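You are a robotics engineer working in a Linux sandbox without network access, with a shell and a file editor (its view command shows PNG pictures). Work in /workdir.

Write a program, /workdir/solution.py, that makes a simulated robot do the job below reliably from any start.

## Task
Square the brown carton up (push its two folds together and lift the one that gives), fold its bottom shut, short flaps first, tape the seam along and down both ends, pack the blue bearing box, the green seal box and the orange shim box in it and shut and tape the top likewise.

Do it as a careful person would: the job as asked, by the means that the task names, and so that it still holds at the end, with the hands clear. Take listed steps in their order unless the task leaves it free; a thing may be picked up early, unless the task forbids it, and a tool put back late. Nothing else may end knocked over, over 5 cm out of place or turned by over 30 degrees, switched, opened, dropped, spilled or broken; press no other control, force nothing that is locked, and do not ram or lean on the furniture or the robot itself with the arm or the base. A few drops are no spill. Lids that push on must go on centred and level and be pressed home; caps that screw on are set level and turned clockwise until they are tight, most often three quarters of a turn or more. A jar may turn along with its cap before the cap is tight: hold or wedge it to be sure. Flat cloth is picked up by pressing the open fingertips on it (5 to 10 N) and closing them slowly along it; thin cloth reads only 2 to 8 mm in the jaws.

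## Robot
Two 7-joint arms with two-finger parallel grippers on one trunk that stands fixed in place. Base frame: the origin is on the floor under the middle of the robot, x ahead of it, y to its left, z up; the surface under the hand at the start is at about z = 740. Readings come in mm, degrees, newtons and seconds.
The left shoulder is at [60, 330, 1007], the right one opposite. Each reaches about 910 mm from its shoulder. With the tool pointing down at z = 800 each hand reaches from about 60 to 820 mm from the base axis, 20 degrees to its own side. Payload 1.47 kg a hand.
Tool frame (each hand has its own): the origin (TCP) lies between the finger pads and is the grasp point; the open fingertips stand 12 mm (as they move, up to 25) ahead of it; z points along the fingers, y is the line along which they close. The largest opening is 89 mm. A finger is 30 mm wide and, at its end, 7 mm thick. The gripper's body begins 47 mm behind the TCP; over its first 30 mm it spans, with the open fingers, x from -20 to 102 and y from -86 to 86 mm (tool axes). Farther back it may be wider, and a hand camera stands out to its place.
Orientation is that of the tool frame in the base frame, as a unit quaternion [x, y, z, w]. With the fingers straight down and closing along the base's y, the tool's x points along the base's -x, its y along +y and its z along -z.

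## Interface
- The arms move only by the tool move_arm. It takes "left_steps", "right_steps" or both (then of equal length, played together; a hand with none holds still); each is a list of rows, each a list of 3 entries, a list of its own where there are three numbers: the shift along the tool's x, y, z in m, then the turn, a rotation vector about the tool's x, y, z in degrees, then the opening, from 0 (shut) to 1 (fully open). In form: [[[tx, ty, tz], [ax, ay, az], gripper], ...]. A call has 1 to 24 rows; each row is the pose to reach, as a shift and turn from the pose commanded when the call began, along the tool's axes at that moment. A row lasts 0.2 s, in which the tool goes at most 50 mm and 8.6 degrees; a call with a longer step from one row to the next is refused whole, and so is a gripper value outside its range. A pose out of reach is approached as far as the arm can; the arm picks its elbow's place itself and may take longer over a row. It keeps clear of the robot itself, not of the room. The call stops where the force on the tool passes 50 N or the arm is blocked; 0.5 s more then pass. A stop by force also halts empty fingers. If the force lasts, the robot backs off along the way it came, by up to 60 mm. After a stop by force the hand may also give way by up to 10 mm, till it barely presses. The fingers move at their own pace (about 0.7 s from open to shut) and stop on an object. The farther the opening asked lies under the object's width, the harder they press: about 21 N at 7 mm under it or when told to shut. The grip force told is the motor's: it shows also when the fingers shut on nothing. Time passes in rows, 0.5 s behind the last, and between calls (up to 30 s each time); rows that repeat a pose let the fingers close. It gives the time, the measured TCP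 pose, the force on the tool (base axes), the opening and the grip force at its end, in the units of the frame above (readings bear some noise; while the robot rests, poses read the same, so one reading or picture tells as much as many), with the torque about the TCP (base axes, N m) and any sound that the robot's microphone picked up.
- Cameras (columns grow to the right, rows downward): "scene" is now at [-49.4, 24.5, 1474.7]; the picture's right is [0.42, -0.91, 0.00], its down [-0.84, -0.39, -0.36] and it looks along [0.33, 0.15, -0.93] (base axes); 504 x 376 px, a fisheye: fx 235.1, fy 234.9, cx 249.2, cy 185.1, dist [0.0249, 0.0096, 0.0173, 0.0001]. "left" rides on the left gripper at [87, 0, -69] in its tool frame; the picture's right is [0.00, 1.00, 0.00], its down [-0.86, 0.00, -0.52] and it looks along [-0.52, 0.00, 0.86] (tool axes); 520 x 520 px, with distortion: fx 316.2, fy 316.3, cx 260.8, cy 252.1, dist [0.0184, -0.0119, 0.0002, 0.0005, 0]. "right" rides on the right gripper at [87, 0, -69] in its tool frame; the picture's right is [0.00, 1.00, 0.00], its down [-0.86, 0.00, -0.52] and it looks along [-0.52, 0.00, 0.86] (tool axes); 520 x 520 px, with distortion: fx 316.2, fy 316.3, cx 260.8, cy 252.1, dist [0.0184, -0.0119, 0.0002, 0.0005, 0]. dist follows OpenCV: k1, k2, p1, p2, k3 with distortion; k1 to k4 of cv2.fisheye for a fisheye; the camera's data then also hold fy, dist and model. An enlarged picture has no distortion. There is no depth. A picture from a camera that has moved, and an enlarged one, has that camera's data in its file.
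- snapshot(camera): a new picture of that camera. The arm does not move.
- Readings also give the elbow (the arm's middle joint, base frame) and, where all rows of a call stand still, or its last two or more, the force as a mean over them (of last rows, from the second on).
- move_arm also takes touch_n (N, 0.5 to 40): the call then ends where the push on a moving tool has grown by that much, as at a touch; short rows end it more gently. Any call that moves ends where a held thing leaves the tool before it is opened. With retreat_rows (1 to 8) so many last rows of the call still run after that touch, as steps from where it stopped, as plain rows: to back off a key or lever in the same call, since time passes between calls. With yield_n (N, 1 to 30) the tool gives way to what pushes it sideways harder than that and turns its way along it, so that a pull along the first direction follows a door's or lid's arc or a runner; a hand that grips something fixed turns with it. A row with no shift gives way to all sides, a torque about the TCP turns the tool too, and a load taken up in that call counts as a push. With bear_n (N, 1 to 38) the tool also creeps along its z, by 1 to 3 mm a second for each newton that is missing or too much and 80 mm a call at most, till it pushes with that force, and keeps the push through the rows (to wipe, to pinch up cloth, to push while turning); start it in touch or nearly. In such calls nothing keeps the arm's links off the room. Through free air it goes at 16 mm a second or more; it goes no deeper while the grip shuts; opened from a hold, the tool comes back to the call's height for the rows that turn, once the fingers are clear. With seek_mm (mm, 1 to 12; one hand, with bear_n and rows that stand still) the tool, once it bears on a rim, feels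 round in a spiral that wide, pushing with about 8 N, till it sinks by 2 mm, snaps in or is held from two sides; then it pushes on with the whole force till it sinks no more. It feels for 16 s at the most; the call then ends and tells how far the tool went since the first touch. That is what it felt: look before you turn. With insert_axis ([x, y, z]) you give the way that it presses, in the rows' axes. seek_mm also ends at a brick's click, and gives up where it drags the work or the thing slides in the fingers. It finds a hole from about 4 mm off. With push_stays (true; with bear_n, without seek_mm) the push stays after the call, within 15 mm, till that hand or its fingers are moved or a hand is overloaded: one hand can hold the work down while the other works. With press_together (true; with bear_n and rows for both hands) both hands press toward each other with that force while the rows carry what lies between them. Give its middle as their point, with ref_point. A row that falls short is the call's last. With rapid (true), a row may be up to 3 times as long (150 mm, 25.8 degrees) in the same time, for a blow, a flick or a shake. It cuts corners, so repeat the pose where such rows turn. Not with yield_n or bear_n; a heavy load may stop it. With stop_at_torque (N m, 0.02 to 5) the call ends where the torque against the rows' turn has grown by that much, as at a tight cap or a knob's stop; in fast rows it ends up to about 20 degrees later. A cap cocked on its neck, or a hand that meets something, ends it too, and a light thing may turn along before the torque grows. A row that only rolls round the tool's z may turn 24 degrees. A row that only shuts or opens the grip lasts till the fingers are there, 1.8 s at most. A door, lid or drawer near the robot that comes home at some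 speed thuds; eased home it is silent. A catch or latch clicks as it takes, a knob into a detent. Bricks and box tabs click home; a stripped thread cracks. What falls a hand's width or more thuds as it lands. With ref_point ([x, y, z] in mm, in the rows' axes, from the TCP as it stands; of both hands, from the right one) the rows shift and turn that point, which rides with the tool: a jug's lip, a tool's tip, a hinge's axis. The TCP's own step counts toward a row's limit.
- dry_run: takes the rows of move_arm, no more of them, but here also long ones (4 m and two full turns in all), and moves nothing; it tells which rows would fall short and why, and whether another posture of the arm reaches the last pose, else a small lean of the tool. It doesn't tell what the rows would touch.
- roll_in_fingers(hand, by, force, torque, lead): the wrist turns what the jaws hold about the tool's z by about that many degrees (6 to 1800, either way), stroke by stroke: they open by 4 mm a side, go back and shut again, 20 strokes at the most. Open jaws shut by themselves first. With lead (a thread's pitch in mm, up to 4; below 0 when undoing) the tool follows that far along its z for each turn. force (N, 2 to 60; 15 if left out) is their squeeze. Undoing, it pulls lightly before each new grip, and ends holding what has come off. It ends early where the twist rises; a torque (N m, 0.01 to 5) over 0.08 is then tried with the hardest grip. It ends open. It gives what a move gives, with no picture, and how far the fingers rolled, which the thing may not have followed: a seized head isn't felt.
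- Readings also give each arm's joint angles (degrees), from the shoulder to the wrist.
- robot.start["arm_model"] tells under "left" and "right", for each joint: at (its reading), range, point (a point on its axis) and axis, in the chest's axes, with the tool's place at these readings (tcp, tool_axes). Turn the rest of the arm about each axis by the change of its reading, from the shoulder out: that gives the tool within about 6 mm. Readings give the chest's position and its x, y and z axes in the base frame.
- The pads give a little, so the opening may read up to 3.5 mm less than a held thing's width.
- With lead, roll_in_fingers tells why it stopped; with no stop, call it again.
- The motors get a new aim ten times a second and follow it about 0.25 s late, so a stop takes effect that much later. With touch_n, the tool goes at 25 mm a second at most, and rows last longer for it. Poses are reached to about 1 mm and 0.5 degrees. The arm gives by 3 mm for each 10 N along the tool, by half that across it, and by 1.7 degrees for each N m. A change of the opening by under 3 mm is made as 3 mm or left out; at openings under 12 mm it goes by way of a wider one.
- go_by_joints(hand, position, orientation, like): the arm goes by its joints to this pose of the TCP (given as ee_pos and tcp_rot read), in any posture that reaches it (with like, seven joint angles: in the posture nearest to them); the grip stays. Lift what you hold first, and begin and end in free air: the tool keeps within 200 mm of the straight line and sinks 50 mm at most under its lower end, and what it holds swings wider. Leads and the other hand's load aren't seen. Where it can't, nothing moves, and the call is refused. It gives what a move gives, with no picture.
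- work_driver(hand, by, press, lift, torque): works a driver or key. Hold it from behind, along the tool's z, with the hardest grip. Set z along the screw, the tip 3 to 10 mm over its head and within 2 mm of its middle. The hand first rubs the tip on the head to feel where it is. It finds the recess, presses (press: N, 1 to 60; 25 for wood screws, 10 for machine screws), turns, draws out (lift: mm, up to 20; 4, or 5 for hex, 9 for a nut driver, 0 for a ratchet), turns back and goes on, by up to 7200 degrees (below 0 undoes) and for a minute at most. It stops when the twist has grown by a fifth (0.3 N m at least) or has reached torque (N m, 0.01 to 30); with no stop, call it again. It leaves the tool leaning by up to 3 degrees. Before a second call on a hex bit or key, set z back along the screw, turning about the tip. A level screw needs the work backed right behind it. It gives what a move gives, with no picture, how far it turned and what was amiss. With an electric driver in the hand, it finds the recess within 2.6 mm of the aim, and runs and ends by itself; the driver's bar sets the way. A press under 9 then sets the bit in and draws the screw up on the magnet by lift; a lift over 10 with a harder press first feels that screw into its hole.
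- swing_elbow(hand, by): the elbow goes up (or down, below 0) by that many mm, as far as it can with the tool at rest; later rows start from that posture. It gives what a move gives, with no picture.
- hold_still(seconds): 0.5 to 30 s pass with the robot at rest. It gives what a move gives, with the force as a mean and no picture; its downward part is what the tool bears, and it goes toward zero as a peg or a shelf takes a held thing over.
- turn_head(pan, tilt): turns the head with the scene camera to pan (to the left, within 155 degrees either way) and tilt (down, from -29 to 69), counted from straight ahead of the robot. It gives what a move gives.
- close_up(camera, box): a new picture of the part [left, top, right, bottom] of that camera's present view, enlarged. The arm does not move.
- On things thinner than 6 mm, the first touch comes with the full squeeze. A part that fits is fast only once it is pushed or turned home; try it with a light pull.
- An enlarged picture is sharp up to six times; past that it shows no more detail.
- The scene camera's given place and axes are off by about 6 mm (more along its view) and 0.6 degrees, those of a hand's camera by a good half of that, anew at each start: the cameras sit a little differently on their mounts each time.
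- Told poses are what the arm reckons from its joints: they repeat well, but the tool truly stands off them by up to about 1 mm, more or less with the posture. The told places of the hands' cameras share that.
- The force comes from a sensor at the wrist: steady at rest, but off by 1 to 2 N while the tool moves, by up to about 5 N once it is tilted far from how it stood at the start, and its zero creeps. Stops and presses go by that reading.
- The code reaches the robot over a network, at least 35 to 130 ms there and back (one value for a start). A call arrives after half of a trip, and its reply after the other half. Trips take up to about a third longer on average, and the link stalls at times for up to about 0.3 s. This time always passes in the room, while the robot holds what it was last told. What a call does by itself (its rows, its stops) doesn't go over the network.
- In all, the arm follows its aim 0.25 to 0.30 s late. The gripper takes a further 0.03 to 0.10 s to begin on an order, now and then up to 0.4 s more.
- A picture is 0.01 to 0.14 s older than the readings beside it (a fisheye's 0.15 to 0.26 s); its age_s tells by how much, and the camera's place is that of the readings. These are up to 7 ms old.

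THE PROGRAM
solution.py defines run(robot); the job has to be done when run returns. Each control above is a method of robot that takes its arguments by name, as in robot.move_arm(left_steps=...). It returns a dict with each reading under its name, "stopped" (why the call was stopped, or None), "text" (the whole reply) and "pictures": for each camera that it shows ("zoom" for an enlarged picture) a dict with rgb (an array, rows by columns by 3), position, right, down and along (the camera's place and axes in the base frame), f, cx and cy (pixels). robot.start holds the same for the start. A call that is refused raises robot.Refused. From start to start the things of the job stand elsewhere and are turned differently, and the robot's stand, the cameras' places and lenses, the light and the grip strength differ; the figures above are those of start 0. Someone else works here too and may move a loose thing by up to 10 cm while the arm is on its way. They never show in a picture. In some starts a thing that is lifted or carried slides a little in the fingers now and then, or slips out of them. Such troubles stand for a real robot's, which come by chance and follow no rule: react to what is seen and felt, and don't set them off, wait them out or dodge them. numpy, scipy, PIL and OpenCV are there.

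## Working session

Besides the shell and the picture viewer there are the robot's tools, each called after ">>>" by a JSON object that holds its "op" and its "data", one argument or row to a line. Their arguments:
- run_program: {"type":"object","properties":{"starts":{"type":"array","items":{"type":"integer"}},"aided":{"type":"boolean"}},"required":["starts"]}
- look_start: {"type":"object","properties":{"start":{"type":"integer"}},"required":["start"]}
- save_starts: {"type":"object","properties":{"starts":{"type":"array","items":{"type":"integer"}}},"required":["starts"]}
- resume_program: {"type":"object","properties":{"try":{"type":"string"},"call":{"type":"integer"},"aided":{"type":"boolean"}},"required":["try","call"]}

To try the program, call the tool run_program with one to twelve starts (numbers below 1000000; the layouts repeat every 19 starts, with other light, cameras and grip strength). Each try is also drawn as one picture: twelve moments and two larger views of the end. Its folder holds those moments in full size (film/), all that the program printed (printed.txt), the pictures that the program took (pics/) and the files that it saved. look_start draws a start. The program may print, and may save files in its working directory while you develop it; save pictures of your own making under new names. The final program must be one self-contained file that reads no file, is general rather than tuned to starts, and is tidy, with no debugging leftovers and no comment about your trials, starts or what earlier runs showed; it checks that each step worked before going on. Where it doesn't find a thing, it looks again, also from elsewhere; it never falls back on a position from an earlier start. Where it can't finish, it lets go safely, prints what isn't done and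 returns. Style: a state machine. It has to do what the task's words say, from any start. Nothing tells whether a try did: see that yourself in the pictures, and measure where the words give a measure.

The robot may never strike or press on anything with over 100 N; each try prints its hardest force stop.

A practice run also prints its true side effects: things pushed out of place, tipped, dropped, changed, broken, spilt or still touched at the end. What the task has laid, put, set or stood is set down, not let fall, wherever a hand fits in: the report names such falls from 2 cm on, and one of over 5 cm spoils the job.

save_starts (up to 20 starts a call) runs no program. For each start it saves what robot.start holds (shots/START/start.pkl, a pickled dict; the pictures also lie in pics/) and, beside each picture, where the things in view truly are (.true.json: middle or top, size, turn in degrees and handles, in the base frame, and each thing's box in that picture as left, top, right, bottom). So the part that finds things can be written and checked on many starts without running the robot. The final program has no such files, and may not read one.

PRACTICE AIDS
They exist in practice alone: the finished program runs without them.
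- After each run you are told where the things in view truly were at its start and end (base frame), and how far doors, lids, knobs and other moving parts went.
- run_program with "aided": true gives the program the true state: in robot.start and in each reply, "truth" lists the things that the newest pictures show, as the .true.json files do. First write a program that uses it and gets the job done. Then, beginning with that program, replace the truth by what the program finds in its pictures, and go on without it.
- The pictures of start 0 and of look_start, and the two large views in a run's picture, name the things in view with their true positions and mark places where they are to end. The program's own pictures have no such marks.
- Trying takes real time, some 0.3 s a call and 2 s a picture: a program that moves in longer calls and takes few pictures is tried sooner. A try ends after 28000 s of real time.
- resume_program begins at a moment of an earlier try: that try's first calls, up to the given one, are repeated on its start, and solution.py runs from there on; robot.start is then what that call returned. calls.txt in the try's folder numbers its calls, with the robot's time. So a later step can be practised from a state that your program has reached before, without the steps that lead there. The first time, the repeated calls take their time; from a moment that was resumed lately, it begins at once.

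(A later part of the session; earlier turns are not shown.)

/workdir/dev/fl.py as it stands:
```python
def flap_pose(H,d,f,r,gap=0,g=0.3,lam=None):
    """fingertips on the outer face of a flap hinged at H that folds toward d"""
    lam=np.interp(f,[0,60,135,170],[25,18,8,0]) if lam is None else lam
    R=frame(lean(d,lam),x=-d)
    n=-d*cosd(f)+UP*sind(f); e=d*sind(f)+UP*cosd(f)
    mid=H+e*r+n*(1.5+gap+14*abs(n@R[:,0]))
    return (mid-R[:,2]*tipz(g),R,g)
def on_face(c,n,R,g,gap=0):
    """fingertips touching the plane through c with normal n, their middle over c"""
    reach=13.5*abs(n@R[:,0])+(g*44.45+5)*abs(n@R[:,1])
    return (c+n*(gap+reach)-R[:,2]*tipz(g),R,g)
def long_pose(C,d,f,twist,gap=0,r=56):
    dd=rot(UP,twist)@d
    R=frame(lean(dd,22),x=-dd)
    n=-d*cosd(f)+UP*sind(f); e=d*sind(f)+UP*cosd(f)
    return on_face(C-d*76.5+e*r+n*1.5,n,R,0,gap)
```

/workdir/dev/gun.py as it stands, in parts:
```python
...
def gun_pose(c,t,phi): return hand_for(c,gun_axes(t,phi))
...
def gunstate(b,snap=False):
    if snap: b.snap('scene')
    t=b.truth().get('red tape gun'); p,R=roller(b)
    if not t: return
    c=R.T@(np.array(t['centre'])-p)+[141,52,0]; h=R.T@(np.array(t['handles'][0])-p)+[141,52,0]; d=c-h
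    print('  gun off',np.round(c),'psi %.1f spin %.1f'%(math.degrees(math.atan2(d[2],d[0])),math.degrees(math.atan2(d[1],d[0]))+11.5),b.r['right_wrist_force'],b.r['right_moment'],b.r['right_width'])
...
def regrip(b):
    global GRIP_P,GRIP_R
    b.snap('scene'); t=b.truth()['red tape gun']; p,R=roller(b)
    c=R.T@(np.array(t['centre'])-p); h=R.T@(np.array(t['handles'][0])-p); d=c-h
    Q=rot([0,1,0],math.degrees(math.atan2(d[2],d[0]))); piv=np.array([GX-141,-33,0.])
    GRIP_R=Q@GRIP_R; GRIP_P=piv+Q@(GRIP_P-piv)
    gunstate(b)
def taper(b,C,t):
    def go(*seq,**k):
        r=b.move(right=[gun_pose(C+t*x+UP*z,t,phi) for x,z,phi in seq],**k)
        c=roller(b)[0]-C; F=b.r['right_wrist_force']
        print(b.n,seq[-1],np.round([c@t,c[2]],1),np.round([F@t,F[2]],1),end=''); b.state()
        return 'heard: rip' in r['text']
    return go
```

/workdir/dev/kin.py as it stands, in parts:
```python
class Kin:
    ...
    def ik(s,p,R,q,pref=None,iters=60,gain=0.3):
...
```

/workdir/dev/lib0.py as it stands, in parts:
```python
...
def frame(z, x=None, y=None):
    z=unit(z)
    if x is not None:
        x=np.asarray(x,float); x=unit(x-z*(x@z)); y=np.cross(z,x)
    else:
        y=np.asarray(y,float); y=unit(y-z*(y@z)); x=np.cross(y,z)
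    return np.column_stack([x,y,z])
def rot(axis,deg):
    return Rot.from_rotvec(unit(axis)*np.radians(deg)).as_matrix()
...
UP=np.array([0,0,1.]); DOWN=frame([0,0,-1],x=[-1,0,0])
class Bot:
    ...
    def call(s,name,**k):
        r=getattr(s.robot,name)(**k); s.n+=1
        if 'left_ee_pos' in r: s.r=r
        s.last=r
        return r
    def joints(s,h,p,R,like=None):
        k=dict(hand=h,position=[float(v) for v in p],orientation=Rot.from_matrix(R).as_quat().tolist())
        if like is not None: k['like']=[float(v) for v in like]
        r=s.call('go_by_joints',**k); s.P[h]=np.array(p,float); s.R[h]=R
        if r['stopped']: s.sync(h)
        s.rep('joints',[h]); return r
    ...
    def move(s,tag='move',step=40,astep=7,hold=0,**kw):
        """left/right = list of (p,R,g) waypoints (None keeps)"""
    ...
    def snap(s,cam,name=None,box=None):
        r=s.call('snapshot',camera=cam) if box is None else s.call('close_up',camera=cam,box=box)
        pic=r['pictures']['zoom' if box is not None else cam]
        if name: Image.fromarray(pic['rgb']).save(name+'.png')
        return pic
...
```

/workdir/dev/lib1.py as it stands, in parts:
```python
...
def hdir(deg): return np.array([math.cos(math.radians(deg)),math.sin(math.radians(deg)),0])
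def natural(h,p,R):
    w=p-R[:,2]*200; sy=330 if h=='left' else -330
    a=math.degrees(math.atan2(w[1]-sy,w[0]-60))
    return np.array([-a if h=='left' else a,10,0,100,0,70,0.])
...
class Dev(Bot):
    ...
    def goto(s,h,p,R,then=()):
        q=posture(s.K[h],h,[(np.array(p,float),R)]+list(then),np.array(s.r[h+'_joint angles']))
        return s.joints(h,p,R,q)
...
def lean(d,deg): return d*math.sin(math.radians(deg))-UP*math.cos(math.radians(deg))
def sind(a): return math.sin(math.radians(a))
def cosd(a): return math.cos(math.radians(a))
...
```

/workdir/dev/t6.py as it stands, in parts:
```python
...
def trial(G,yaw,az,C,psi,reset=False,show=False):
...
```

```bash
cd /workdir/dev; cat > t7.py <<'E'
exec(open('t6.py').read().split("if __name__")[0])
def tilt(G,yaw):
    a=hdir(yaw); R=frame(lean(a,7),x=-a); P=[(G,R)]
    for r in(10,20,30,40): P.append((G+UP*(29*cosd(r)+82*sind(r)-29),rot(a,-r)@R))
    return P
G=np.array([540,-530,769.])
for yaw in(45,50,55,60,65,70):
    print(yaw,trial(G,yaw,120,np.array([495,-30,843.]),8,True))
E
python3 t7.py
cat > gun2.py <<'E'
GX=-42; PSI=7; SPOT=np.array([540,-530,769.]); SYAW=60
def set_grip(psi):
    global GRIP_R,GRIP_P
    GRIP_R=frame([sind(psi),0,cosd(psi)],x=[-1,0,0]); GRIP_P=np.array([GX-141,19-52,-4.])
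def flat(G,yaw,r=0):
    a=hdir(yaw); A=rot(a,-r)@np.column_stack([a,np.cross(a,UP),-UP])
    return (G+UP*(29*cosd(r)+82*sind(r)-29)+A[:,2]*GRIP_P[2],A@GRIP_R)
def tilt_path():
    z=hdir(SYAW-78)
    return [flat(SPOT,SYAW,r) for r in(0,10,20,30,40)]+[(np.array([620,-440,1020.]),rot(z,80)@frame(z,x=UP))]
def pick2(b,O,yaw):
    set_grip(PSI); a=hdir(yaw); G=O+a*GX+np.cross(a,UP)*19; p,R=flat(G,yaw); b.home=(G,yaw)
    q=natural('right',p+UP*200,R); q[2]=-20; q[0]+=14; q[6]=150
    q,e=b.K['right'].ik(p+UP*200,R,q)
    b.joints('right',p+UP*200,R,q); print(q,b.r['right_joint angles'])
    b.move(right=[(p+UP*60,R,0.5)],hold=1)
    b.move(right=[(p,)],step=15,hold=1)
    b.move(right=[(p,None,0)],hold=3); b.holding=True
    b.snap('right'); print('grip',b.r['right_gripper_force'],b.r['clock']); gunstate(b,True)
    b.move(right=[flat(SPOT,SYAW)],step=20,astep=6); b.call('swing_elbow',hand='right',by=200); gunstate(b,True); print(b.r['right_joint angles'])
def ready(b,C,t):
    b.move(right=tilt_path()+[gun_pose(C-t*190+UP*60,t,-35)],step=48,astep=8)
    gunstate(b,True); print(b.r['right_joint angles']); b.call('swing_elbow',hand='right',by=200); print(b.r['right_joint angles']); b.snap('right')
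def put_back(b,C,t):
    b.move(right=[gun_pose(C-t*190+UP*60,t,-35)]); b.call('swing_elbow',hand='right',by=200)
    b.move(right=tilt_path()[::-1],step=48,astep=8,hold=1); gunstate(b,True); print(b.r['right_joint angles'])
    b.move(right=[flat(*b.home)],step=20,astep=6,hold=1); print(b.r['right_joint angles']); b.holding=False
    b.move(right=[(None,None,0.5)],hold=3); b.move(right=[(b.P['right']+UP*150,)])
E
cat > e2.py <<'E'
def run(robot):
    b=Dev(robot); b.quiet=True; b.call('turn_head',pan=0,tilt=50)
    t=hdir(120); s=np.cross(-UP,t)
    b.goto('left',np.array([330,330,1100.]),frame(-UP,x=hdir(0)))
    pick2(b,np.array([505,-498,769.]),15)
    C=np.array([495,-30,843.]); ready(b,C,t)
    regrip(b); go=taper(b,C,t)
    go((-150,40,-30),(-150,-55,-40),(-125,-55,-40)); print(b.r['right_joint angles'])
    go((-125,0,-40),(-113,12,-15),(-60,12,5),(0,12,10)); print(b.r['right_joint angles'])
    go((50,12,20),(113,12,40),(125,0,58),(125,-60,58)); print(b.r['right_joint angles'])
    go((125,-60,38),(160,-60,38),(160,40,38),(113,70,38),(0,70,10),(-113,70,-15))
    gunstate(b,True); b.snap('right')
    put_back(b,C,t)
E
./mk.sh lib0.py kin.py cam.py model.py lib1.py sq.py fl.py gun.py gun2.py e2.py
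```

```text
Traceback (most recent call last):
  File "/workdir/dev/t7.py", line 1, in <module>
    exec(open('t6.py').read().split("if __name__")[0])
    ~~~~^^^^^^^^^^^^^^^^^^^^^^^^^^^^^^^^^^^^^^^^^^^^^^
  File "<string>", line 1
    exec(open('t5.py').read().split("
                                    ^
SyntaxError: unterminated string literal (detected at line 1)
```

>>> {"op": "run_program", "data": {
  "starts": [0],
  "aided": true
}}

```text
start 0: the program ran to its end; ended at 58 s after 31 calls; force stops 0; side effects: none; picture: runs/029_start0/film.png
truly, at the start (base frame, mm): brown carton middle [600.0, -51.0, 742.0], turned -120.0 degrees; blue bearing box middle [419.0, 307.0, 758.0], turned -114.0 degrees; brown carton inside top [564.0, -30.0, 818.0], turned -120.0 degrees; green seal box middle [444.0, 88.0, 750.0], turned 119.0 degrees; orange shim box middle [585.0, 159.0, 752.0], turned -59.0 degrees; brown carton back top flap middle [600.0, -224.0, 751.0], turned to 0.0 degrees (shut 90.0, open 0.0); brown carton back wall middle [526.0, -181.0, 751.0], turned to 178.0 degrees (shut 90.0, open 0.0); brown carton front top flap middle [675.0, -94.0, 742.0], turned to 0.0 degrees (shut 90.0, open 0.0); brown carton back bottom flap middle [451.0, -137.0, 751.0], turned to 0.0 degrees (shut 90.0, open 0.0); brown carton left top flap middle [689.0, -61.0, 748.0], turned to 0.0 degrees (shut 90.0, open 0.0); red tape gun middle [505.0, -498.0, 769.0], turned 15.0 degrees; brown carton left wall middle [618.0, -20.0, 748.0], turned to 2.0 degrees (shut 90.0, open 0.0); brown carton front bottom flap middle [526.0, -8.0, 742.0], turned to 0.0 degrees (shut 90.0, open 0.0); brown carton left bottom flap middle [546.0, 21.0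, 748.0], turned to 0.0 degrees (shut 90.0, open 0.0); carton leaflet middle [903.0, -39.0, 873.0], turned -87.0 degrees
truly, at the end (base frame, mm): brown carton middle [600.0, -51.0, 742.0], turned -120.0 degrees; blue bearing box middle [419.0, 307.0, 758.0], turned -114.0 degrees; brown carton inside top [564.0, -30.0, 818.0], turned -120.0 degrees; green seal box middle [444.0, 88.0, 750.0], turned 119.0 degrees; orange shim box middle [585.0, 159.0, 752.0], turned -59.0 degrees; red tape gun middle [513.0, -498.0, 769.0], turned 15.0 degrees; brown carton right top flap middle [579.0, -252.0, 744.0], turned to -0.0 degrees (shut 90.0, open 0.0); brown carton right wall middle [508.0, -211.0, 744.0], turned to 2.0 degrees (shut 90.0, open 0.0); brown carton back top flap middle [600.0, -224.0, 751.0], turned to 0.0 degrees (shut 90.0, open 0.0); brown carton back wall middle [526.0, -181.0, 751.0], turned to 178.0 degrees (shut 90.0, open 0.0); yellow tray middle [385.0, -870.0, 752.0], turned -90.0 degrees; ear plug case middle [520.0, -890.0, 750.0], turned -80.0 degrees; brown carton left bottom flap middle [546.0, 21.0, 748.0], turned to 0.0 degrees (shut 90.0, open 0.0); hand cream tin middle [600.0, -890.0, 752.0], turned -90.0 degrees; brown carton front bottom flap middle [526.0, -8.0, 742.0], turned to 0.0 degrees (shut 90.0, open 0.0); brown carton back bottom flap middle [451.0, -137.0, 751.0], turned to 0.0 degrees (shut 90.0, open 0.0)
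truly, parts that move: brown carton back top flap turns from 90 (shut) to 0 (open) degrees: 0 at the start, 0 to 0 on the way, 0 at the end; brown carton back wall turns from 90 (shut) to 0 (open) degrees: 178 at the start, 178 to 178 on the way, 178 at the end; brown carton front top flap turns from 90 (shut) to 0 (open) degrees: 0 at the start, 0 to 0 on the way, 0 at the end; brown carton back bottom flap turns from 90 (shut) to 0 (open) degrees: 0 at the start, 0 to 0 on the way, 0 at the end; brown carton left top flap turns from 90 (shut) to 0 (open) degrees: 0 at the start, 0 to 0 on the way, 0 at the end; brown carton left wall turns from 90 (shut) to 0 (open) degrees: 2 at the start, 2 to 2 on the way, 2 at the end; brown carton front bottom flap turns from 90 (shut) to 0 (open) degrees: 0 at the start, 0 to 0 on the way, 0 at the end; brown carton left bottom flap turns from 90 (shut) to 0 (open) degrees: 0 at the start, 0 to 0 on the way, 0 at the end
[2] t=4.2 joints left p=[ 438.7  243.9 1074.1] e=[0. 0. 0.] a=0.0 F=[0.3, 0.4, -0.2] w=88.9 M=[-0.06, 0.03, 0.0] gf=0.0 q=[32, -18, -17, 117, -4, 81, -129] stopped (left hand): the arm was blocked (forearm on something outside)
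[-10.25  -7.1  -16.89 124.87   3.14  56.77 136.28] [-11.6, -7.0, -15.5, 124.9, 3.2, 56.7, 136.2]
grip 20.7 15.9
  gun off [-0.  1.  0.] psi -0.1 spin 0.4 [0.0, 0.1, -0.1] [0.04, -0.12, 0.06] 22.0
  gun off [ 0.  2. -0.] psi -0.2 spin 0.9 [-0.2, -0.8, 0.1] [0.1, -0.13, 0.0] 22.0
[-20.4, 26.0, -4.2, 117.4, 14.5, 36.8, 84.3]
  gun off [3. 1. 6.] psi 9.6 spin 0.4 [-0.4, -0.6, -4.6] [-0.05, -0.04, 0.04] 22.0
[-48.6, 31.8, 32.0, 122.3, -65.6, -55.9, 54.2]
[-40.6, 29.8, 22.7, 121.1, -65.0, -59.3, 57.3]
  gun off [ 3.  1. -2.] psi -0.0 spin 0.8 [-0.5, -0.7, -4.6] [-0.03, -0.05, 0.03] 22.0
18 (-125, -55, -40) [-125.7  -56. ] [-0.1 -4.8]   lw=2 c=([600, -51, 742], -120.0, 0)
[-36.7, 42.3, 21.2, 124.7, -66.7, -57.8, 49.3]
19 (0, 12, 10) [ 1.3 11.7] [-0.3 -4.7]   
[-9.0, -4.4, 52.2, 153.6, 20.8, -44.5, -16.9]
20 (125, -60, 58) [126.1 -60.8] [-0.3 -4.5]   
[70.6, 54.5, 17.9, 98.0, 66.6, -82.7, -91.1]
21 (-113, 70, -15) [-113.6   70. ] [-0.2 -4.8]   
  gun off [ 6.  1. -2.] psi 0.0 spin 0.6 [-0.3, -0.4, -4.8] [0.08, -0.07, 0.0] 22.0
  gun off [ 7.  2. -1.] psi 1.8 spin 1.0 [-0.2, -0.3, -2.4] [0.0, -0.16, -0.01] 22.0
[-87.4, 52.5, 63.7, 116.1, -42.2, 44.1, 117.8]
[-91.5, 28.1, 56.1, 140.6, -36.1, 15.7, 158.4]
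```

```bash
cd /workdir; ls; ls runs | tail -5; cd dev; wc -l *.py; cat mk.sh; cat lib0.py lib1.py
```

```text
__pycache__
dev
pics
runs
shots
solution.py
start0
025_start14
026_start14
027_start14
028_start0
029_start0
   40 cam.py
   19 e1.py
   13 e2.py
   36 e3.py
   11 film.py
   16 fl.py
   55 gun.py
   28 gun2.py
   34 kin.py
   11 lay.py
  101 lib0.py
   62 lib1.py
    1 model.py
   60 sq.py
   11 t.py
   20 t2.py
   42 t3.py
   32 t4.py
   31 t5.py
   30 t6.py
    8 t7.py
   16 tile.py
  677 total
#!/bin/bash
cd /workdir/dev; cat "$@" > /workdir/solution.py; python3 -m py_compile /workdir/solution.py
import numpy as np, json, time, math
import cv2
from PIL import Image
from scipy.spatial.transform import Rotation as Rot, Slerp
np.set_printoptions(precision=2, suppress=True, linewidth=160)
def unit(v):
    v=np.asarray(v,float); return v/np.linalg.norm(v)
def frame(z, x=None, y=None):
    z=unit(z)
    if x is not None:
        x=np.asarray(x,float); x=unit(x-z*(x@z)); y=np.cross(z,x)
    else:
        y=np.asarray(y,float); y=unit(y-z*(y@z)); x=np.cross(y,z)
    return np.column_stack([x,y,z])
def rot(axis,deg):
    return Rot.from_rotvec(unit(axis)*np.radians(deg)).as_matrix()
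def ang(Ra,Rb):
    return np.degrees(Rot.from_matrix(Ra.T@Rb).magnitude())
UP=np.array([0,0,1.]); DOWN=frame([0,0,-1],x=[-1,0,0])
class Bot:
    def __init__(s,robot):
        s.robot=robot; s.r=robot.start; s.P={}; s.R={}; s.G={}; s.n=0; s.quiet=False; s.holding=False
        for h in('left','right'):
            s.sync(h); s.G[h]=0 if s.r[h+'_gripper_force']>10 else min(1,s.r[h+'_width']/88.9)
    def meas(s,h):
        return np.array(s.r[h+'_ee_pos'],float), Rot.from_quat(s.r[h+'_tcp_rot']).as_matrix()
    def sync(s,h):
        s.P[h],s.R[h]=s.meas(h)
    def call(s,name,**k):
        r=getattr(s.robot,name)(**k); s.n+=1
        if 'left_ee_pos' in r: s.r=r
        s.last=r
        return r
    def joints(s,h,p,R,like=None):
        k=dict(hand=h,position=[float(v) for v in p],orientation=Rot.from_matrix(R).as_quat().tolist())
        if like is not None: k['like']=[float(v) for v in like]
        r=s.call('go_by_joints',**k); s.P[h]=np.array(p,float); s.R[h]=R
        if r['stopped']: s.sync(h)
        s.rep('joints',[h]); return r
    def rep(s,tag,hs):
        r=s.r
        if s.quiet and not r['stopped']: return
        for h in hs:
            p,R=s.meas(h)
            print(f"[{s.n}] t={r['clock']} {tag} {h} p={p} e={np.round(p-s.P[h],1)} a={ang(R,s.R[h]):.1f} F={r[h+'_wrist_force']} w={r[h+'_width']}"+(f" M={r[h+'_moment']} gf={r[h+'_gripper_force']} q={np.round(r[h+'_joint angles']).astype(int).tolist()}" if tag=='joints' or tag.endswith('!') else '')+' '+(r['stopped'] or '').split(';')[0].replace('the force on the tool changed by as much as was asked','touch').replace('stopped in ',''))
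    def move(s,tag='move',step=40,astep=7,hold=0,**kw):
        """left/right = list of (p,R,g) waypoints (None keeps)"""
        paths={h:kw.pop(h) for h in('left','right') if h in kw}
        cur={h:(s.P[h],s.R[h],s.G[h]) for h in paths}
        n=max(len(v) for v in paths.values())
        rows={h:[] for h in paths}
        for i in range(n):
            nxt={}
            for h,v in paths.items():
                w=v[min(i,len(v)-1)]
                w=tuple(w)+(None,)*(3-len(w))
                nxt[h]=tuple(cur[h][j] if w[j] is None else (np.array(w[j],float) if j<2 else w[j]) for j in range(3))
            k=max(max(1,math.ceil(np.linalg.norm(nxt[h][0]-cur[h][0])/step),math.ceil(ang(cur[h][1],nxt[h][1])/astep)) for h in paths)
            for h in paths:
                rv=Rot.from_matrix(cur[h][1].T@nxt[h][1]).as_rotvec()
                for j in range(1,k+1):
                    t=j/k
                    rows[h].append((cur[h][0]*(1-t)+nxt[h][0]*t,cur[h][1]@Rot.from_rotvec(rv*t).as_matrix(),nxt[h][2]))
            cur=nxt
        for h in paths: rows[h]+= [rows[h][-1]]*hold
        N=len(rows[next(iter(rows))]); nc=math.ceil(N/24); per=math.ceil(N/nc); a=0
        while a<N:
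            args={}
            for h in paths:
                args[h+'_steps']=[[(s.R[h].T@(p-s.P[h])/1000).tolist(),Rot.from_matrix(s.R[h].T@R).as_rotvec(degrees=True).tolist(),float(g)] for p,R,g in rows[h][a:a+per]]
            r=s.call('move_arm',**args,**kw)
            for h in paths:
                s.P[h],s.R[h],s.G[h]=rows[h][a:a+per][-1]
            s.rep(tag,list(paths))
            extra=[l for l in r['text'].split('\n') if not l.startswith(('left_','right_','chest','head','clock','left joints','right joints','hardest press','stops so far','stopped'))]
            if extra: print('     ',' | '.join(extra)[:300])
            if r['stopped'] or 'bear_n' in kw or 'yield_n' in kw or 'out of reach' in r['text']:
                for h in paths: s.sync(h)
            if r['stopped'] and 'left the tool' in r['stopped'] and not s.holding:
                h=next(iter(paths))
                a+=max(1,int(np.argmin([sum(np.linalg.norm(rows[g][i][0]-s.P[g])+3*ang(rows[g][i][1],s.R[g]) for g in paths) for i in range(a,min(N,a+per))])))
                continue
            if r['stopped']: break
            a+=per
        return r
    def snap(s,cam,name=None,box=None):
        r=s.call('snapshot',camera=cam) if box is None else s.call('close_up',camera=cam,box=box)
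        pic=r['pictures']['zoom' if box is not None else cam]
        if name: Image.fromarray(pic['rgb']).save(name+'.png')
        return pic
    def truth(s,r=None):
        r=r or s.last
        return {t['name'].replace('brown carton','c'):t for t in r.get('truth',[])}
CAMP=np.array([87,0,-69.]); CAMA=unit([-0.5175,0,0.8557])
def cam_pose(target,direction,dist,right):
    """tool pose whose hand camera looks at target along direction"""
    d=unit(direction); y=np.asarray(right,float); y=unit(y-d*(y@d))
    C=np.column_stack([np.cross(y,d),y,d])
    Ct=np.column_stack([np.cross([0,1,0],CAMA),[0,1,0],CAMA])
    R=C@Ct.T
    return np.asarray(target,float)-d*dist-R@CAMP,R
TZ=740.
def hdir(deg): return np.array([math.cos(math.radians(deg)),math.sin(math.radians(deg)),0])
def natural(h,p,R):
    w=p-R[:,2]*200; sy=330 if h=='left' else -330
    a=math.degrees(math.atan2(w[1]-sy,w[0]-60))
    return np.array([-a if h=='left' else a,10,0,100,0,70,0.])
def posture(k,h,poses,q0=None,verbose=False):
    best=None
    p,R=poses[0]
    for d3 in(0,-25,25,-55,55):
      for q5 in (0,-90,90):
        for q7 in(-120,0,120):
            q=natural(h,p,R); q[2]=d3; q[0]-=d3*0.7; q[4]=q5; q[6]=q7
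            q,e=k.ik(p,R,q)
            if e>1: continue
            qs=[q]; m=k.margin(q)
            for pp,RR in poses[1:]:
                q2,e=k.ik(pp,RR,qs[-1]); qs.append(q2); m=min(m,k.margin(q2))
                if e>1: m=-99;break
            if m<0: continue
            el=min(k.fk(x)[2][3][2] for x in qs)
            wy=max(k.fk(x)[2][3][1] for x in qs) if h=='left' else 0
            cost=-min(m,15)*4-(el-1000)*0.15+max(0,wy-320)*3+abs(q[4])*0.2+abs(q[2])*0.3+(40 if q[5]<0 else 0)+(0 if q0 is None else np.abs(q-q0).max()*0.1)
            if best is None or cost<best[0]: best=(cost,q,m,el)
    if verbose: print('posture',best)
    return None if best is None else best[1]
class Dev(Bot):
    def __init__(s,robot):
        super().__init__(robot)
        import pickle
        s.K={h:Kin(robot.start if 'arm_model' in robot.start else MODEL,h) for h in('left','right')}
    def goto(s,h,p,R,then=()):
        q=posture(s.K[h],h,[(np.array(p,float),R)]+list(then),np.array(s.r[h+'_joint angles']))
        return s.joints(h,p,R,q)
    def state(s,snap=False,tag=''):
        if snap: s.snap('scene')
        t=s.truth()
        now={(''.join(w[0] for w in n.split()[1:]) if 'wall' in n else n.split()[1][0]+n.split()[2][0].upper()):round(v['now']) for n,v in sorted(t.items()) if 'now' in v}
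        c=t.get('c')
        if c: now['c']=([int(x) for x in c['centre']],c['yaw'],c['tilt'])
        old=getattr(s,'seen',{}); s.seen=dict(old)
        out=[]
            if k in('bw','rw'): continue
            if (v!=old.get(k) if k=='c' else abs(v-old.get(k,0))>=2): out.append(f'{k}={v}'); s.seen[k]=v
        print(' ',tag,' '.join(out))
        return t

    def look(s,h,target,direction,dist,right,half=43):
        p,R=cam_pose(target,direction,dist,right)
        s.move(**{h:[(s.P[h]+UP*max(0,960-s.P[h][2]),)]})
        s.goto(h,p+UP*100,R,[(p,R)])
        s.move(**{h:[(p,R)]})
        pic=s.snap(h); c=project(pic,target)[0]
        return s.snap(h,box=[int(c[0]-half),int(c[1]-half),int(c[0]+half),int(c[1]+half)])
def lean(d,deg): return d*math.sin(math.radians(deg))-UP*math.cos(math.radians(deg))
def sind(a): return math.sin(math.radians(a))
def cosd(a): return math.cos(math.radians(a))
TIP=24
def tip(t,R,g=None): return (t-R[:,2]*TIP,R,g)
def tipz(g): return 24.3-54.4+math.sqrt(55**2-(g*44.45-8.2)**2)
def corner(c,R,g,side=-1): return (c-R[:,2]*tipz(g)-R[:,0]*15*side,R,g)
```

```bash
cd /workdir/dev; cat sq.py fl.py gun.py gun2.py e2.py
```

```text
def tipz(g): return 24.3-54.4+math.sqrt(55**2-(g*44.45-8.2)**2)
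def corner(c,R,g,side=-1): return (c-R[:,2]*tipz(g)-R[:,0]*15*side,R,g)
def sqpose(c,u,th,al,sq,up=0,G=0.55):
    P=c+u*110+UP*3
    be=th-al
    A=P+220*(-u*cosd(al)+UP*sind(al)); B=P+150*(u*cosd(be)+UP*sind(be))
    ll=max(6,be-62); lr=max(6,al-55)
    RL=frame(lean(u,ll),x=-u); RR=frame(lean(-u,lr),x=u)
    k=np.interp(th,[20,70],[0,1]); w=u*cosd(be)+UP*sind(be)
    cl=A+(1-k)*(-UP*0.9)+k*(-u*3)+w*up; cr=B+k*(u*3-UP*6)
    return corner(cl+u*sq,RL,G),corner(cr-u*sq,RR,G)
def sqgo(b,c,u,seq,**k):
    ps=[sqpose(c,u,*s) for s in seq]
    return b.move(left=[p[0] for p in ps],right=[p[1] for p in ps],**k)
def say(b,*a):
    print(b.n,b.r['clock'],*a,b.r['left_wrist_force'],b.r['right_wrist_force'],end=''); b.state()
def square(b,c,u,top=134,hold=20):
    G=0.55
    l,r=sqpose(c,u,2,0,-8)
    b.goto('left',l[0]+UP*120,l[1],[l[:2],sqpose(c,u,135,50,0)[0][:2]])
    b.goto('right',r[0]+UP*120,r[1],[r[:2],sqpose(c,u,135,50,0)[1][:2]])
    b.move(left=[(l[0]+UP*15,None,G)],right=[(r[0]+UP*15,None,G)])
    b.move(left=[l],right=[r],step=4)
    b.snap('scene')
    sqgo(b,c,u,[(2,0,11)],step=3,hold=2)
    sqgo(b,c,u,[(5,0,11),(8,0,11),(12,0,11),(16,0,11),(20,0,9)],step=5)
    sqgo(b,c,u,[(25,0,6),(30,0,4),(35,0,3),(40,0,2)],step=7); say(b,40)
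    AL=lambda th:np.interp(th,[40,90,135],[0,25,53])
    sqgo(b,c,u,[(th,AL(th),2) for th in np.linspace(45,top,12)],step=12,astep=4,hold=3); say(b,top)
    b.call('hold_still',seconds=hold)
    for seq in([(128,44,2),(120,35,2),(112,25,2),(104,15,2)],[(98,8,2),(95,4,1)]):
        sqgo(b,c,u,seq,step=12,astep=4,hold=2); say(b,seq[-1])
    b.move(left=[(b.P['left']-u*8,)],step=2); say(b,'left off')
    b.move(left=[(b.P['left']-u*20+UP*20,)],right=[(b.P['right']+u*8+UP*10,),(b.P['right']+u*30+UP*20,)],step=4); say(b,'right off')
def clamp_pose(C,u,m,sq,lam=32,g=0.8):
    out=[]
    for d in(u,-u):
        R=frame(d*sind(lam)-m*cosd(lam),x=-d)
        out.append(corner(C-d*(113-sq),R,g,-1))
    return out
def both(b,ps,**k):
    return b.move(left=[p[0] for p in ps],right=[p[1] for p in ps],**k)
def joints(b):
    for h in('left','right'): print(' ',h,np.round(b.r[h+'_joint angles']),b.r[h+'_elbow'])
def turn(b,C0,C1,u0,u1,ext,sgn=1,sq=4):
    """ext = how far the carton reaches below C before and after"""
    def pose(f,sq,dz=0):
        a0=math.atan2(u0[1],u0[0]); a1=math.atan2(u1[1],u1[0]); u=hdir(math.degrees(a0+(a1-a0)*f))
        v=np.cross(UP,u); r=90*f
        C=C0*(1-f)+C1*f; C[2]=TZ+ext[0]*cosd(r)+ext[1]*sind(r)+dz
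        r=5+sgn*(r-45)
        return clamp_pose(C,u,UP*cosd(r)+v*sind(r),sq)
    path=[pose(f,sq,10) for f in np.linspace(0,1,13)]
    both(b,[pose(0,-30,50),pose(0,-25)]); say(b,'pre'); joints(b)
    both(b,[pose(0,-6)],step=10); both(b,[pose(0,sq)],step=2,hold=2); say(b,'clamped')
    both(b,path[:7],step=12); say(b,'half')
    both(b,path[7:],step=12); say(b,'turned'); joints(b)
    both(b,[pose(1,sq,0)],step=3,hold=1); say(b,'down')
    both(b,[pose(1,-4,0),pose(1,-10,0)],step=3); both(b,[pose(1,-35,0)],step=12); say(b,'free')
    b.snap('scene',box=[170,70,350,250])
def flap_pose(H,d,f,r,gap=0,g=0.3,lam=None):
    """fingertips on the outer face of a flap hinged at H that folds toward d"""
    lam=np.interp(f,[0,60,135,170],[25,18,8,0]) if lam is None else lam
    R=frame(lean(d,lam),x=-d)
    n=-d*cosd(f)+UP*sind(f); e=d*sind(f)+UP*cosd(f)
    mid=H+e*r+n*(1.5+gap+14*abs(n@R[:,0]))
    return (mid-R[:,2]*tipz(g),R,g)
def on_face(c,n,R,g,gap=0):
    """fingertips touching the plane through c with normal n, their middle over c"""
    reach=13.5*abs(n@R[:,0])+(g*44.45+5)*abs(n@R[:,1])
    return (c+n*(gap+reach)-R[:,2]*tipz(g),R,g)
def long_pose(C,d,f,twist,gap=0,r=56):
    dd=rot(UP,twist)@d
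    R=frame(lean(dd,22),x=-dd)
    n=-d*cosd(f)+UP*sind(f); e=d*sind(f)+UP*cosd(f)
    return on_face(C-d*76.5+e*r+n*1.5,n,R,0,gap)
GX=-47; PSI=25
GRIP_R=frame([sind(PSI),0,cosd(PSI)],x=[1,0,0]); GRIP_P=np.array([GX-141,19-52,0.])-GRIP_R[:,2]*5
def gun_axes(t,phi):
    a=-UP*cosd(phi)-t*sind(phi); l=t*cosd(phi)-UP*sind(phi)
    return np.column_stack([a,l,np.cross(a,l)])
def hand_for(c,A): return c+A@GRIP_P,A@GRIP_R
def gun_pose(c,t,phi): return hand_for(c,gun_axes(t,phi))
def roller(b):
    p,R=b.meas('right'); A=R@GRIP_R.T
    return p-A@GRIP_P,A
def gunstate(b,snap=False):
    if snap: b.snap('scene')
    t=b.truth().get('red tape gun'); p,R=roller(b)
    if not t: return
    c=R.T@(np.array(t['centre'])-p)+[141,52,0]; h=R.T@(np.array(t['handles'][0])-p)+[141,52,0]; d=c-h
    print('  gun off',np.round(c),'psi %.1f spin %.1f'%(math.degrees(math.atan2(d[2],d[0])),math.degrees(math.atan2(d[1],d[0]))+11.5),b.r['right_wrist_force'],b.r['right_moment'],b.r['right_width'])
def pick_gun(b,O,a):
    l=np.cross(a,UP); A=np.column_stack([a,l,-UP]); G,R=hand_for(O+a*141+l*52,A)
    b.move(right=[(G+UP*200,frame(-UP,x=l))])
    b.move(right=[(G-R[:,2]*60,R,0.6)],hold=1)
    b.move(right=[(G,)],step=15,hold=1)
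    b.move(right=[(G,None,0)],hold=3); b.holding=True
    W=G-R[:,2]*200
    path=[]
    for r in np.linspace(0,90,7)[1:]:
        Rr=rot(a,r)@R
        path.append((W+UP*(25 if r<20 else 30)+a*r+Rr[:,2]*200,Rr))
    b.move(right=path,step=48,astep=8)
    b.move(right=[(b.P['right']+UP*120,rot(-l,90)@b.R['right'])])
def hold_flaps(b,C,t,x=55,deep=6):
    R=frame(lean(-t,25),x=t); c=C+t*x
    b.move(left=[on_face(c,UP,R,0.75,90),on_face(c,UP,R,0.75,50)])
    b.move(left=[on_face(c,UP,R,0.75,30),on_face(c,UP,R,0.65,15),on_face(c,UP,R,0.55,3),on_face(c,UP,R,0.55,-deep)],step=4,hold=2)
def shift(b,C0,C1,u0,u1,sq=4):
    def pose(f,sq,dz=0):
        a0=math.atan2(u0[1],u0[0]); a1=math.atan2(u1[1],u1[0]); u=hdir(math.degrees(a0+(a1-a0)*f))
        return clamp_pose(C0*(1-f)+C1*f+UP*dz,u,UP,sq)
    both(b,[pose(0,-40,130),pose(0,-25)])
    both(b,[pose(0,-8)],step=10); both(b,[pose(0,sq)],step=2,hold=2); say(b,'clamped')
    both(b,[pose(f,sq,6) for f in np.linspace(0,1,7)]+[pose(1,sq)],step=12,hold=1); say(b,'shifted'); joints(b)
    both(b,[pose(1,-4),pose(1,-10)],step=3); both(b,[pose(1,-35),pose(1,-35,110)],step=25); say(b,'free')
def regrip(b):
    global GRIP_P,GRIP_R
    b.snap('scene'); t=b.truth()['red tape gun']; p,R=roller(b)
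    c=R.T@(np.array(t['centre'])-p); h=R.T@(np.array(t['handles'][0])-p); d=c-h
    Q=rot([0,1,0],math.degrees(math.atan2(d[2],d[0]))); piv=np.array([GX-141,-33,0.])
    GRIP_R=Q@GRIP_R; GRIP_P=piv+Q@(GRIP_P-piv)
    gunstate(b)
def taper(b,C,t):
    def go(*seq,**k):
        r=b.move(right=[gun_pose(C+t*x+UP*z,t,phi) for x,z,phi in seq],**k)
        c=roller(b)[0]-C; F=b.r['right_wrist_force']
        print(b.n,seq[-1],np.round([c@t,c[2]],1),np.round([F@t,F[2]],1),end=''); b.state()
        return 'heard: rip' in r['text']
    return go
GX=-42; PSI=7; SPOT=np.array([540,-530,769.]); SYAW=60
def set_grip(psi):
    global GRIP_R,GRIP_P
    GRIP_R=frame([sind(psi),0,cosd(psi)],x=[-1,0,0]); GRIP_P=np.array([GX-141,19-52,-4.])
def flat(G,yaw,r=0):
    a=hdir(yaw); A=rot(a,-r)@np.column_stack([a,np.cross(a,UP),-UP])
    return (G+UP*(29*cosd(r)+82*sind(r)-29)+A[:,2]*GRIP_P[2],A@GRIP_R)
def tilt_path():
    z=hdir(SYAW-78)
    return [flat(SPOT,SYAW,r) for r in(0,10,20,30,40)]+[(np.array([620,-440,1020.]),rot(z,80)@frame(z,x=UP))]
def pick2(b,O,yaw):
    set_grip(PSI); a=hdir(yaw); G=O+a*GX+np.cross(a,UP)*19; p,R=flat(G,yaw); b.home=(G,yaw)
    q=natural('right',p+UP*200,R); q[2]=-20; q[0]+=14; q[6]=150
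    q,e=b.K['right'].ik(p+UP*200,R,q)
    b.joints('right',p+UP*200,R,q); print(q,b.r['right_joint angles'])
    b.move(right=[(p+UP*60,R,0.5)],hold=1)
    b.move(right=[(p,)],step=15,hold=1)
    b.move(right=[(p,None,0)],hold=3); b.holding=True
    b.snap('right'); print('grip',b.r['right_gripper_force'],b.r['clock']); gunstate(b,True)
    b.move(right=[flat(SPOT,SYAW)],step=20,astep=6); b.call('swing_elbow',hand='right',by=200); gunstate(b,True); print(b.r['right_joint angles'])
def ready(b,C,t):
    b.move(right=tilt_path()+[gun_pose(C-t*190+UP*60,t,-35)],step=48,astep=8)
    gunstate(b,True); print(b.r['right_joint angles']); b.call('swing_elbow',hand='right',by=200); print(b.r['right_joint angles']); b.snap('right')
def put_back(b,C,t):
    b.move(right=[gun_pose(C-t*190+UP*60,t,-35)]); b.call('swing_elbow',hand='right',by=200)
    b.move(right=tilt_path()[::-1],step=48,astep=8,hold=1); gunstate(b,True); print(b.r['right_joint angles'])
    b.move(right=[flat(*b.home)],step=20,astep=6,hold=1); print(b.r['right_joint angles']); b.holding=False
    b.move(right=[(None,None,0.5)],hold=3); b.move(right=[(b.P['right']+UP*150,)])
def run(robot):
    b=Dev(robot); b.quiet=True; b.call('turn_head',pan=0,tilt=50)
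    t=hdir(120); s=np.cross(-UP,t)
    b.goto('left',np.array([330,330,1100.]),frame(-UP,x=hdir(0)))
    pick2(b,np.array([505,-498,769.]),15)
    C=np.array([495,-30,843.]); ready(b,C,t)
    regrip(b); go=taper(b,C,t)
    go((-150,40,-30),(-150,-55,-40),(-125,-55,-40)); print(b.r['right_joint angles'])
    go((-125,0,-40),(-113,12,-15),(-60,12,5),(0,12,10)); print(b.r['right_joint angles'])
    go((50,12,20),(113,12,40),(125,0,58),(125,-60,58)); print(b.r['right_joint angles'])
    go((125,-60,38),(160,-60,38),(160,40,38),(113,70,38),(0,70,10),(-113,70,-15))
    gunstate(b,True); b.snap('right')
    put_back(b,C,t)
```

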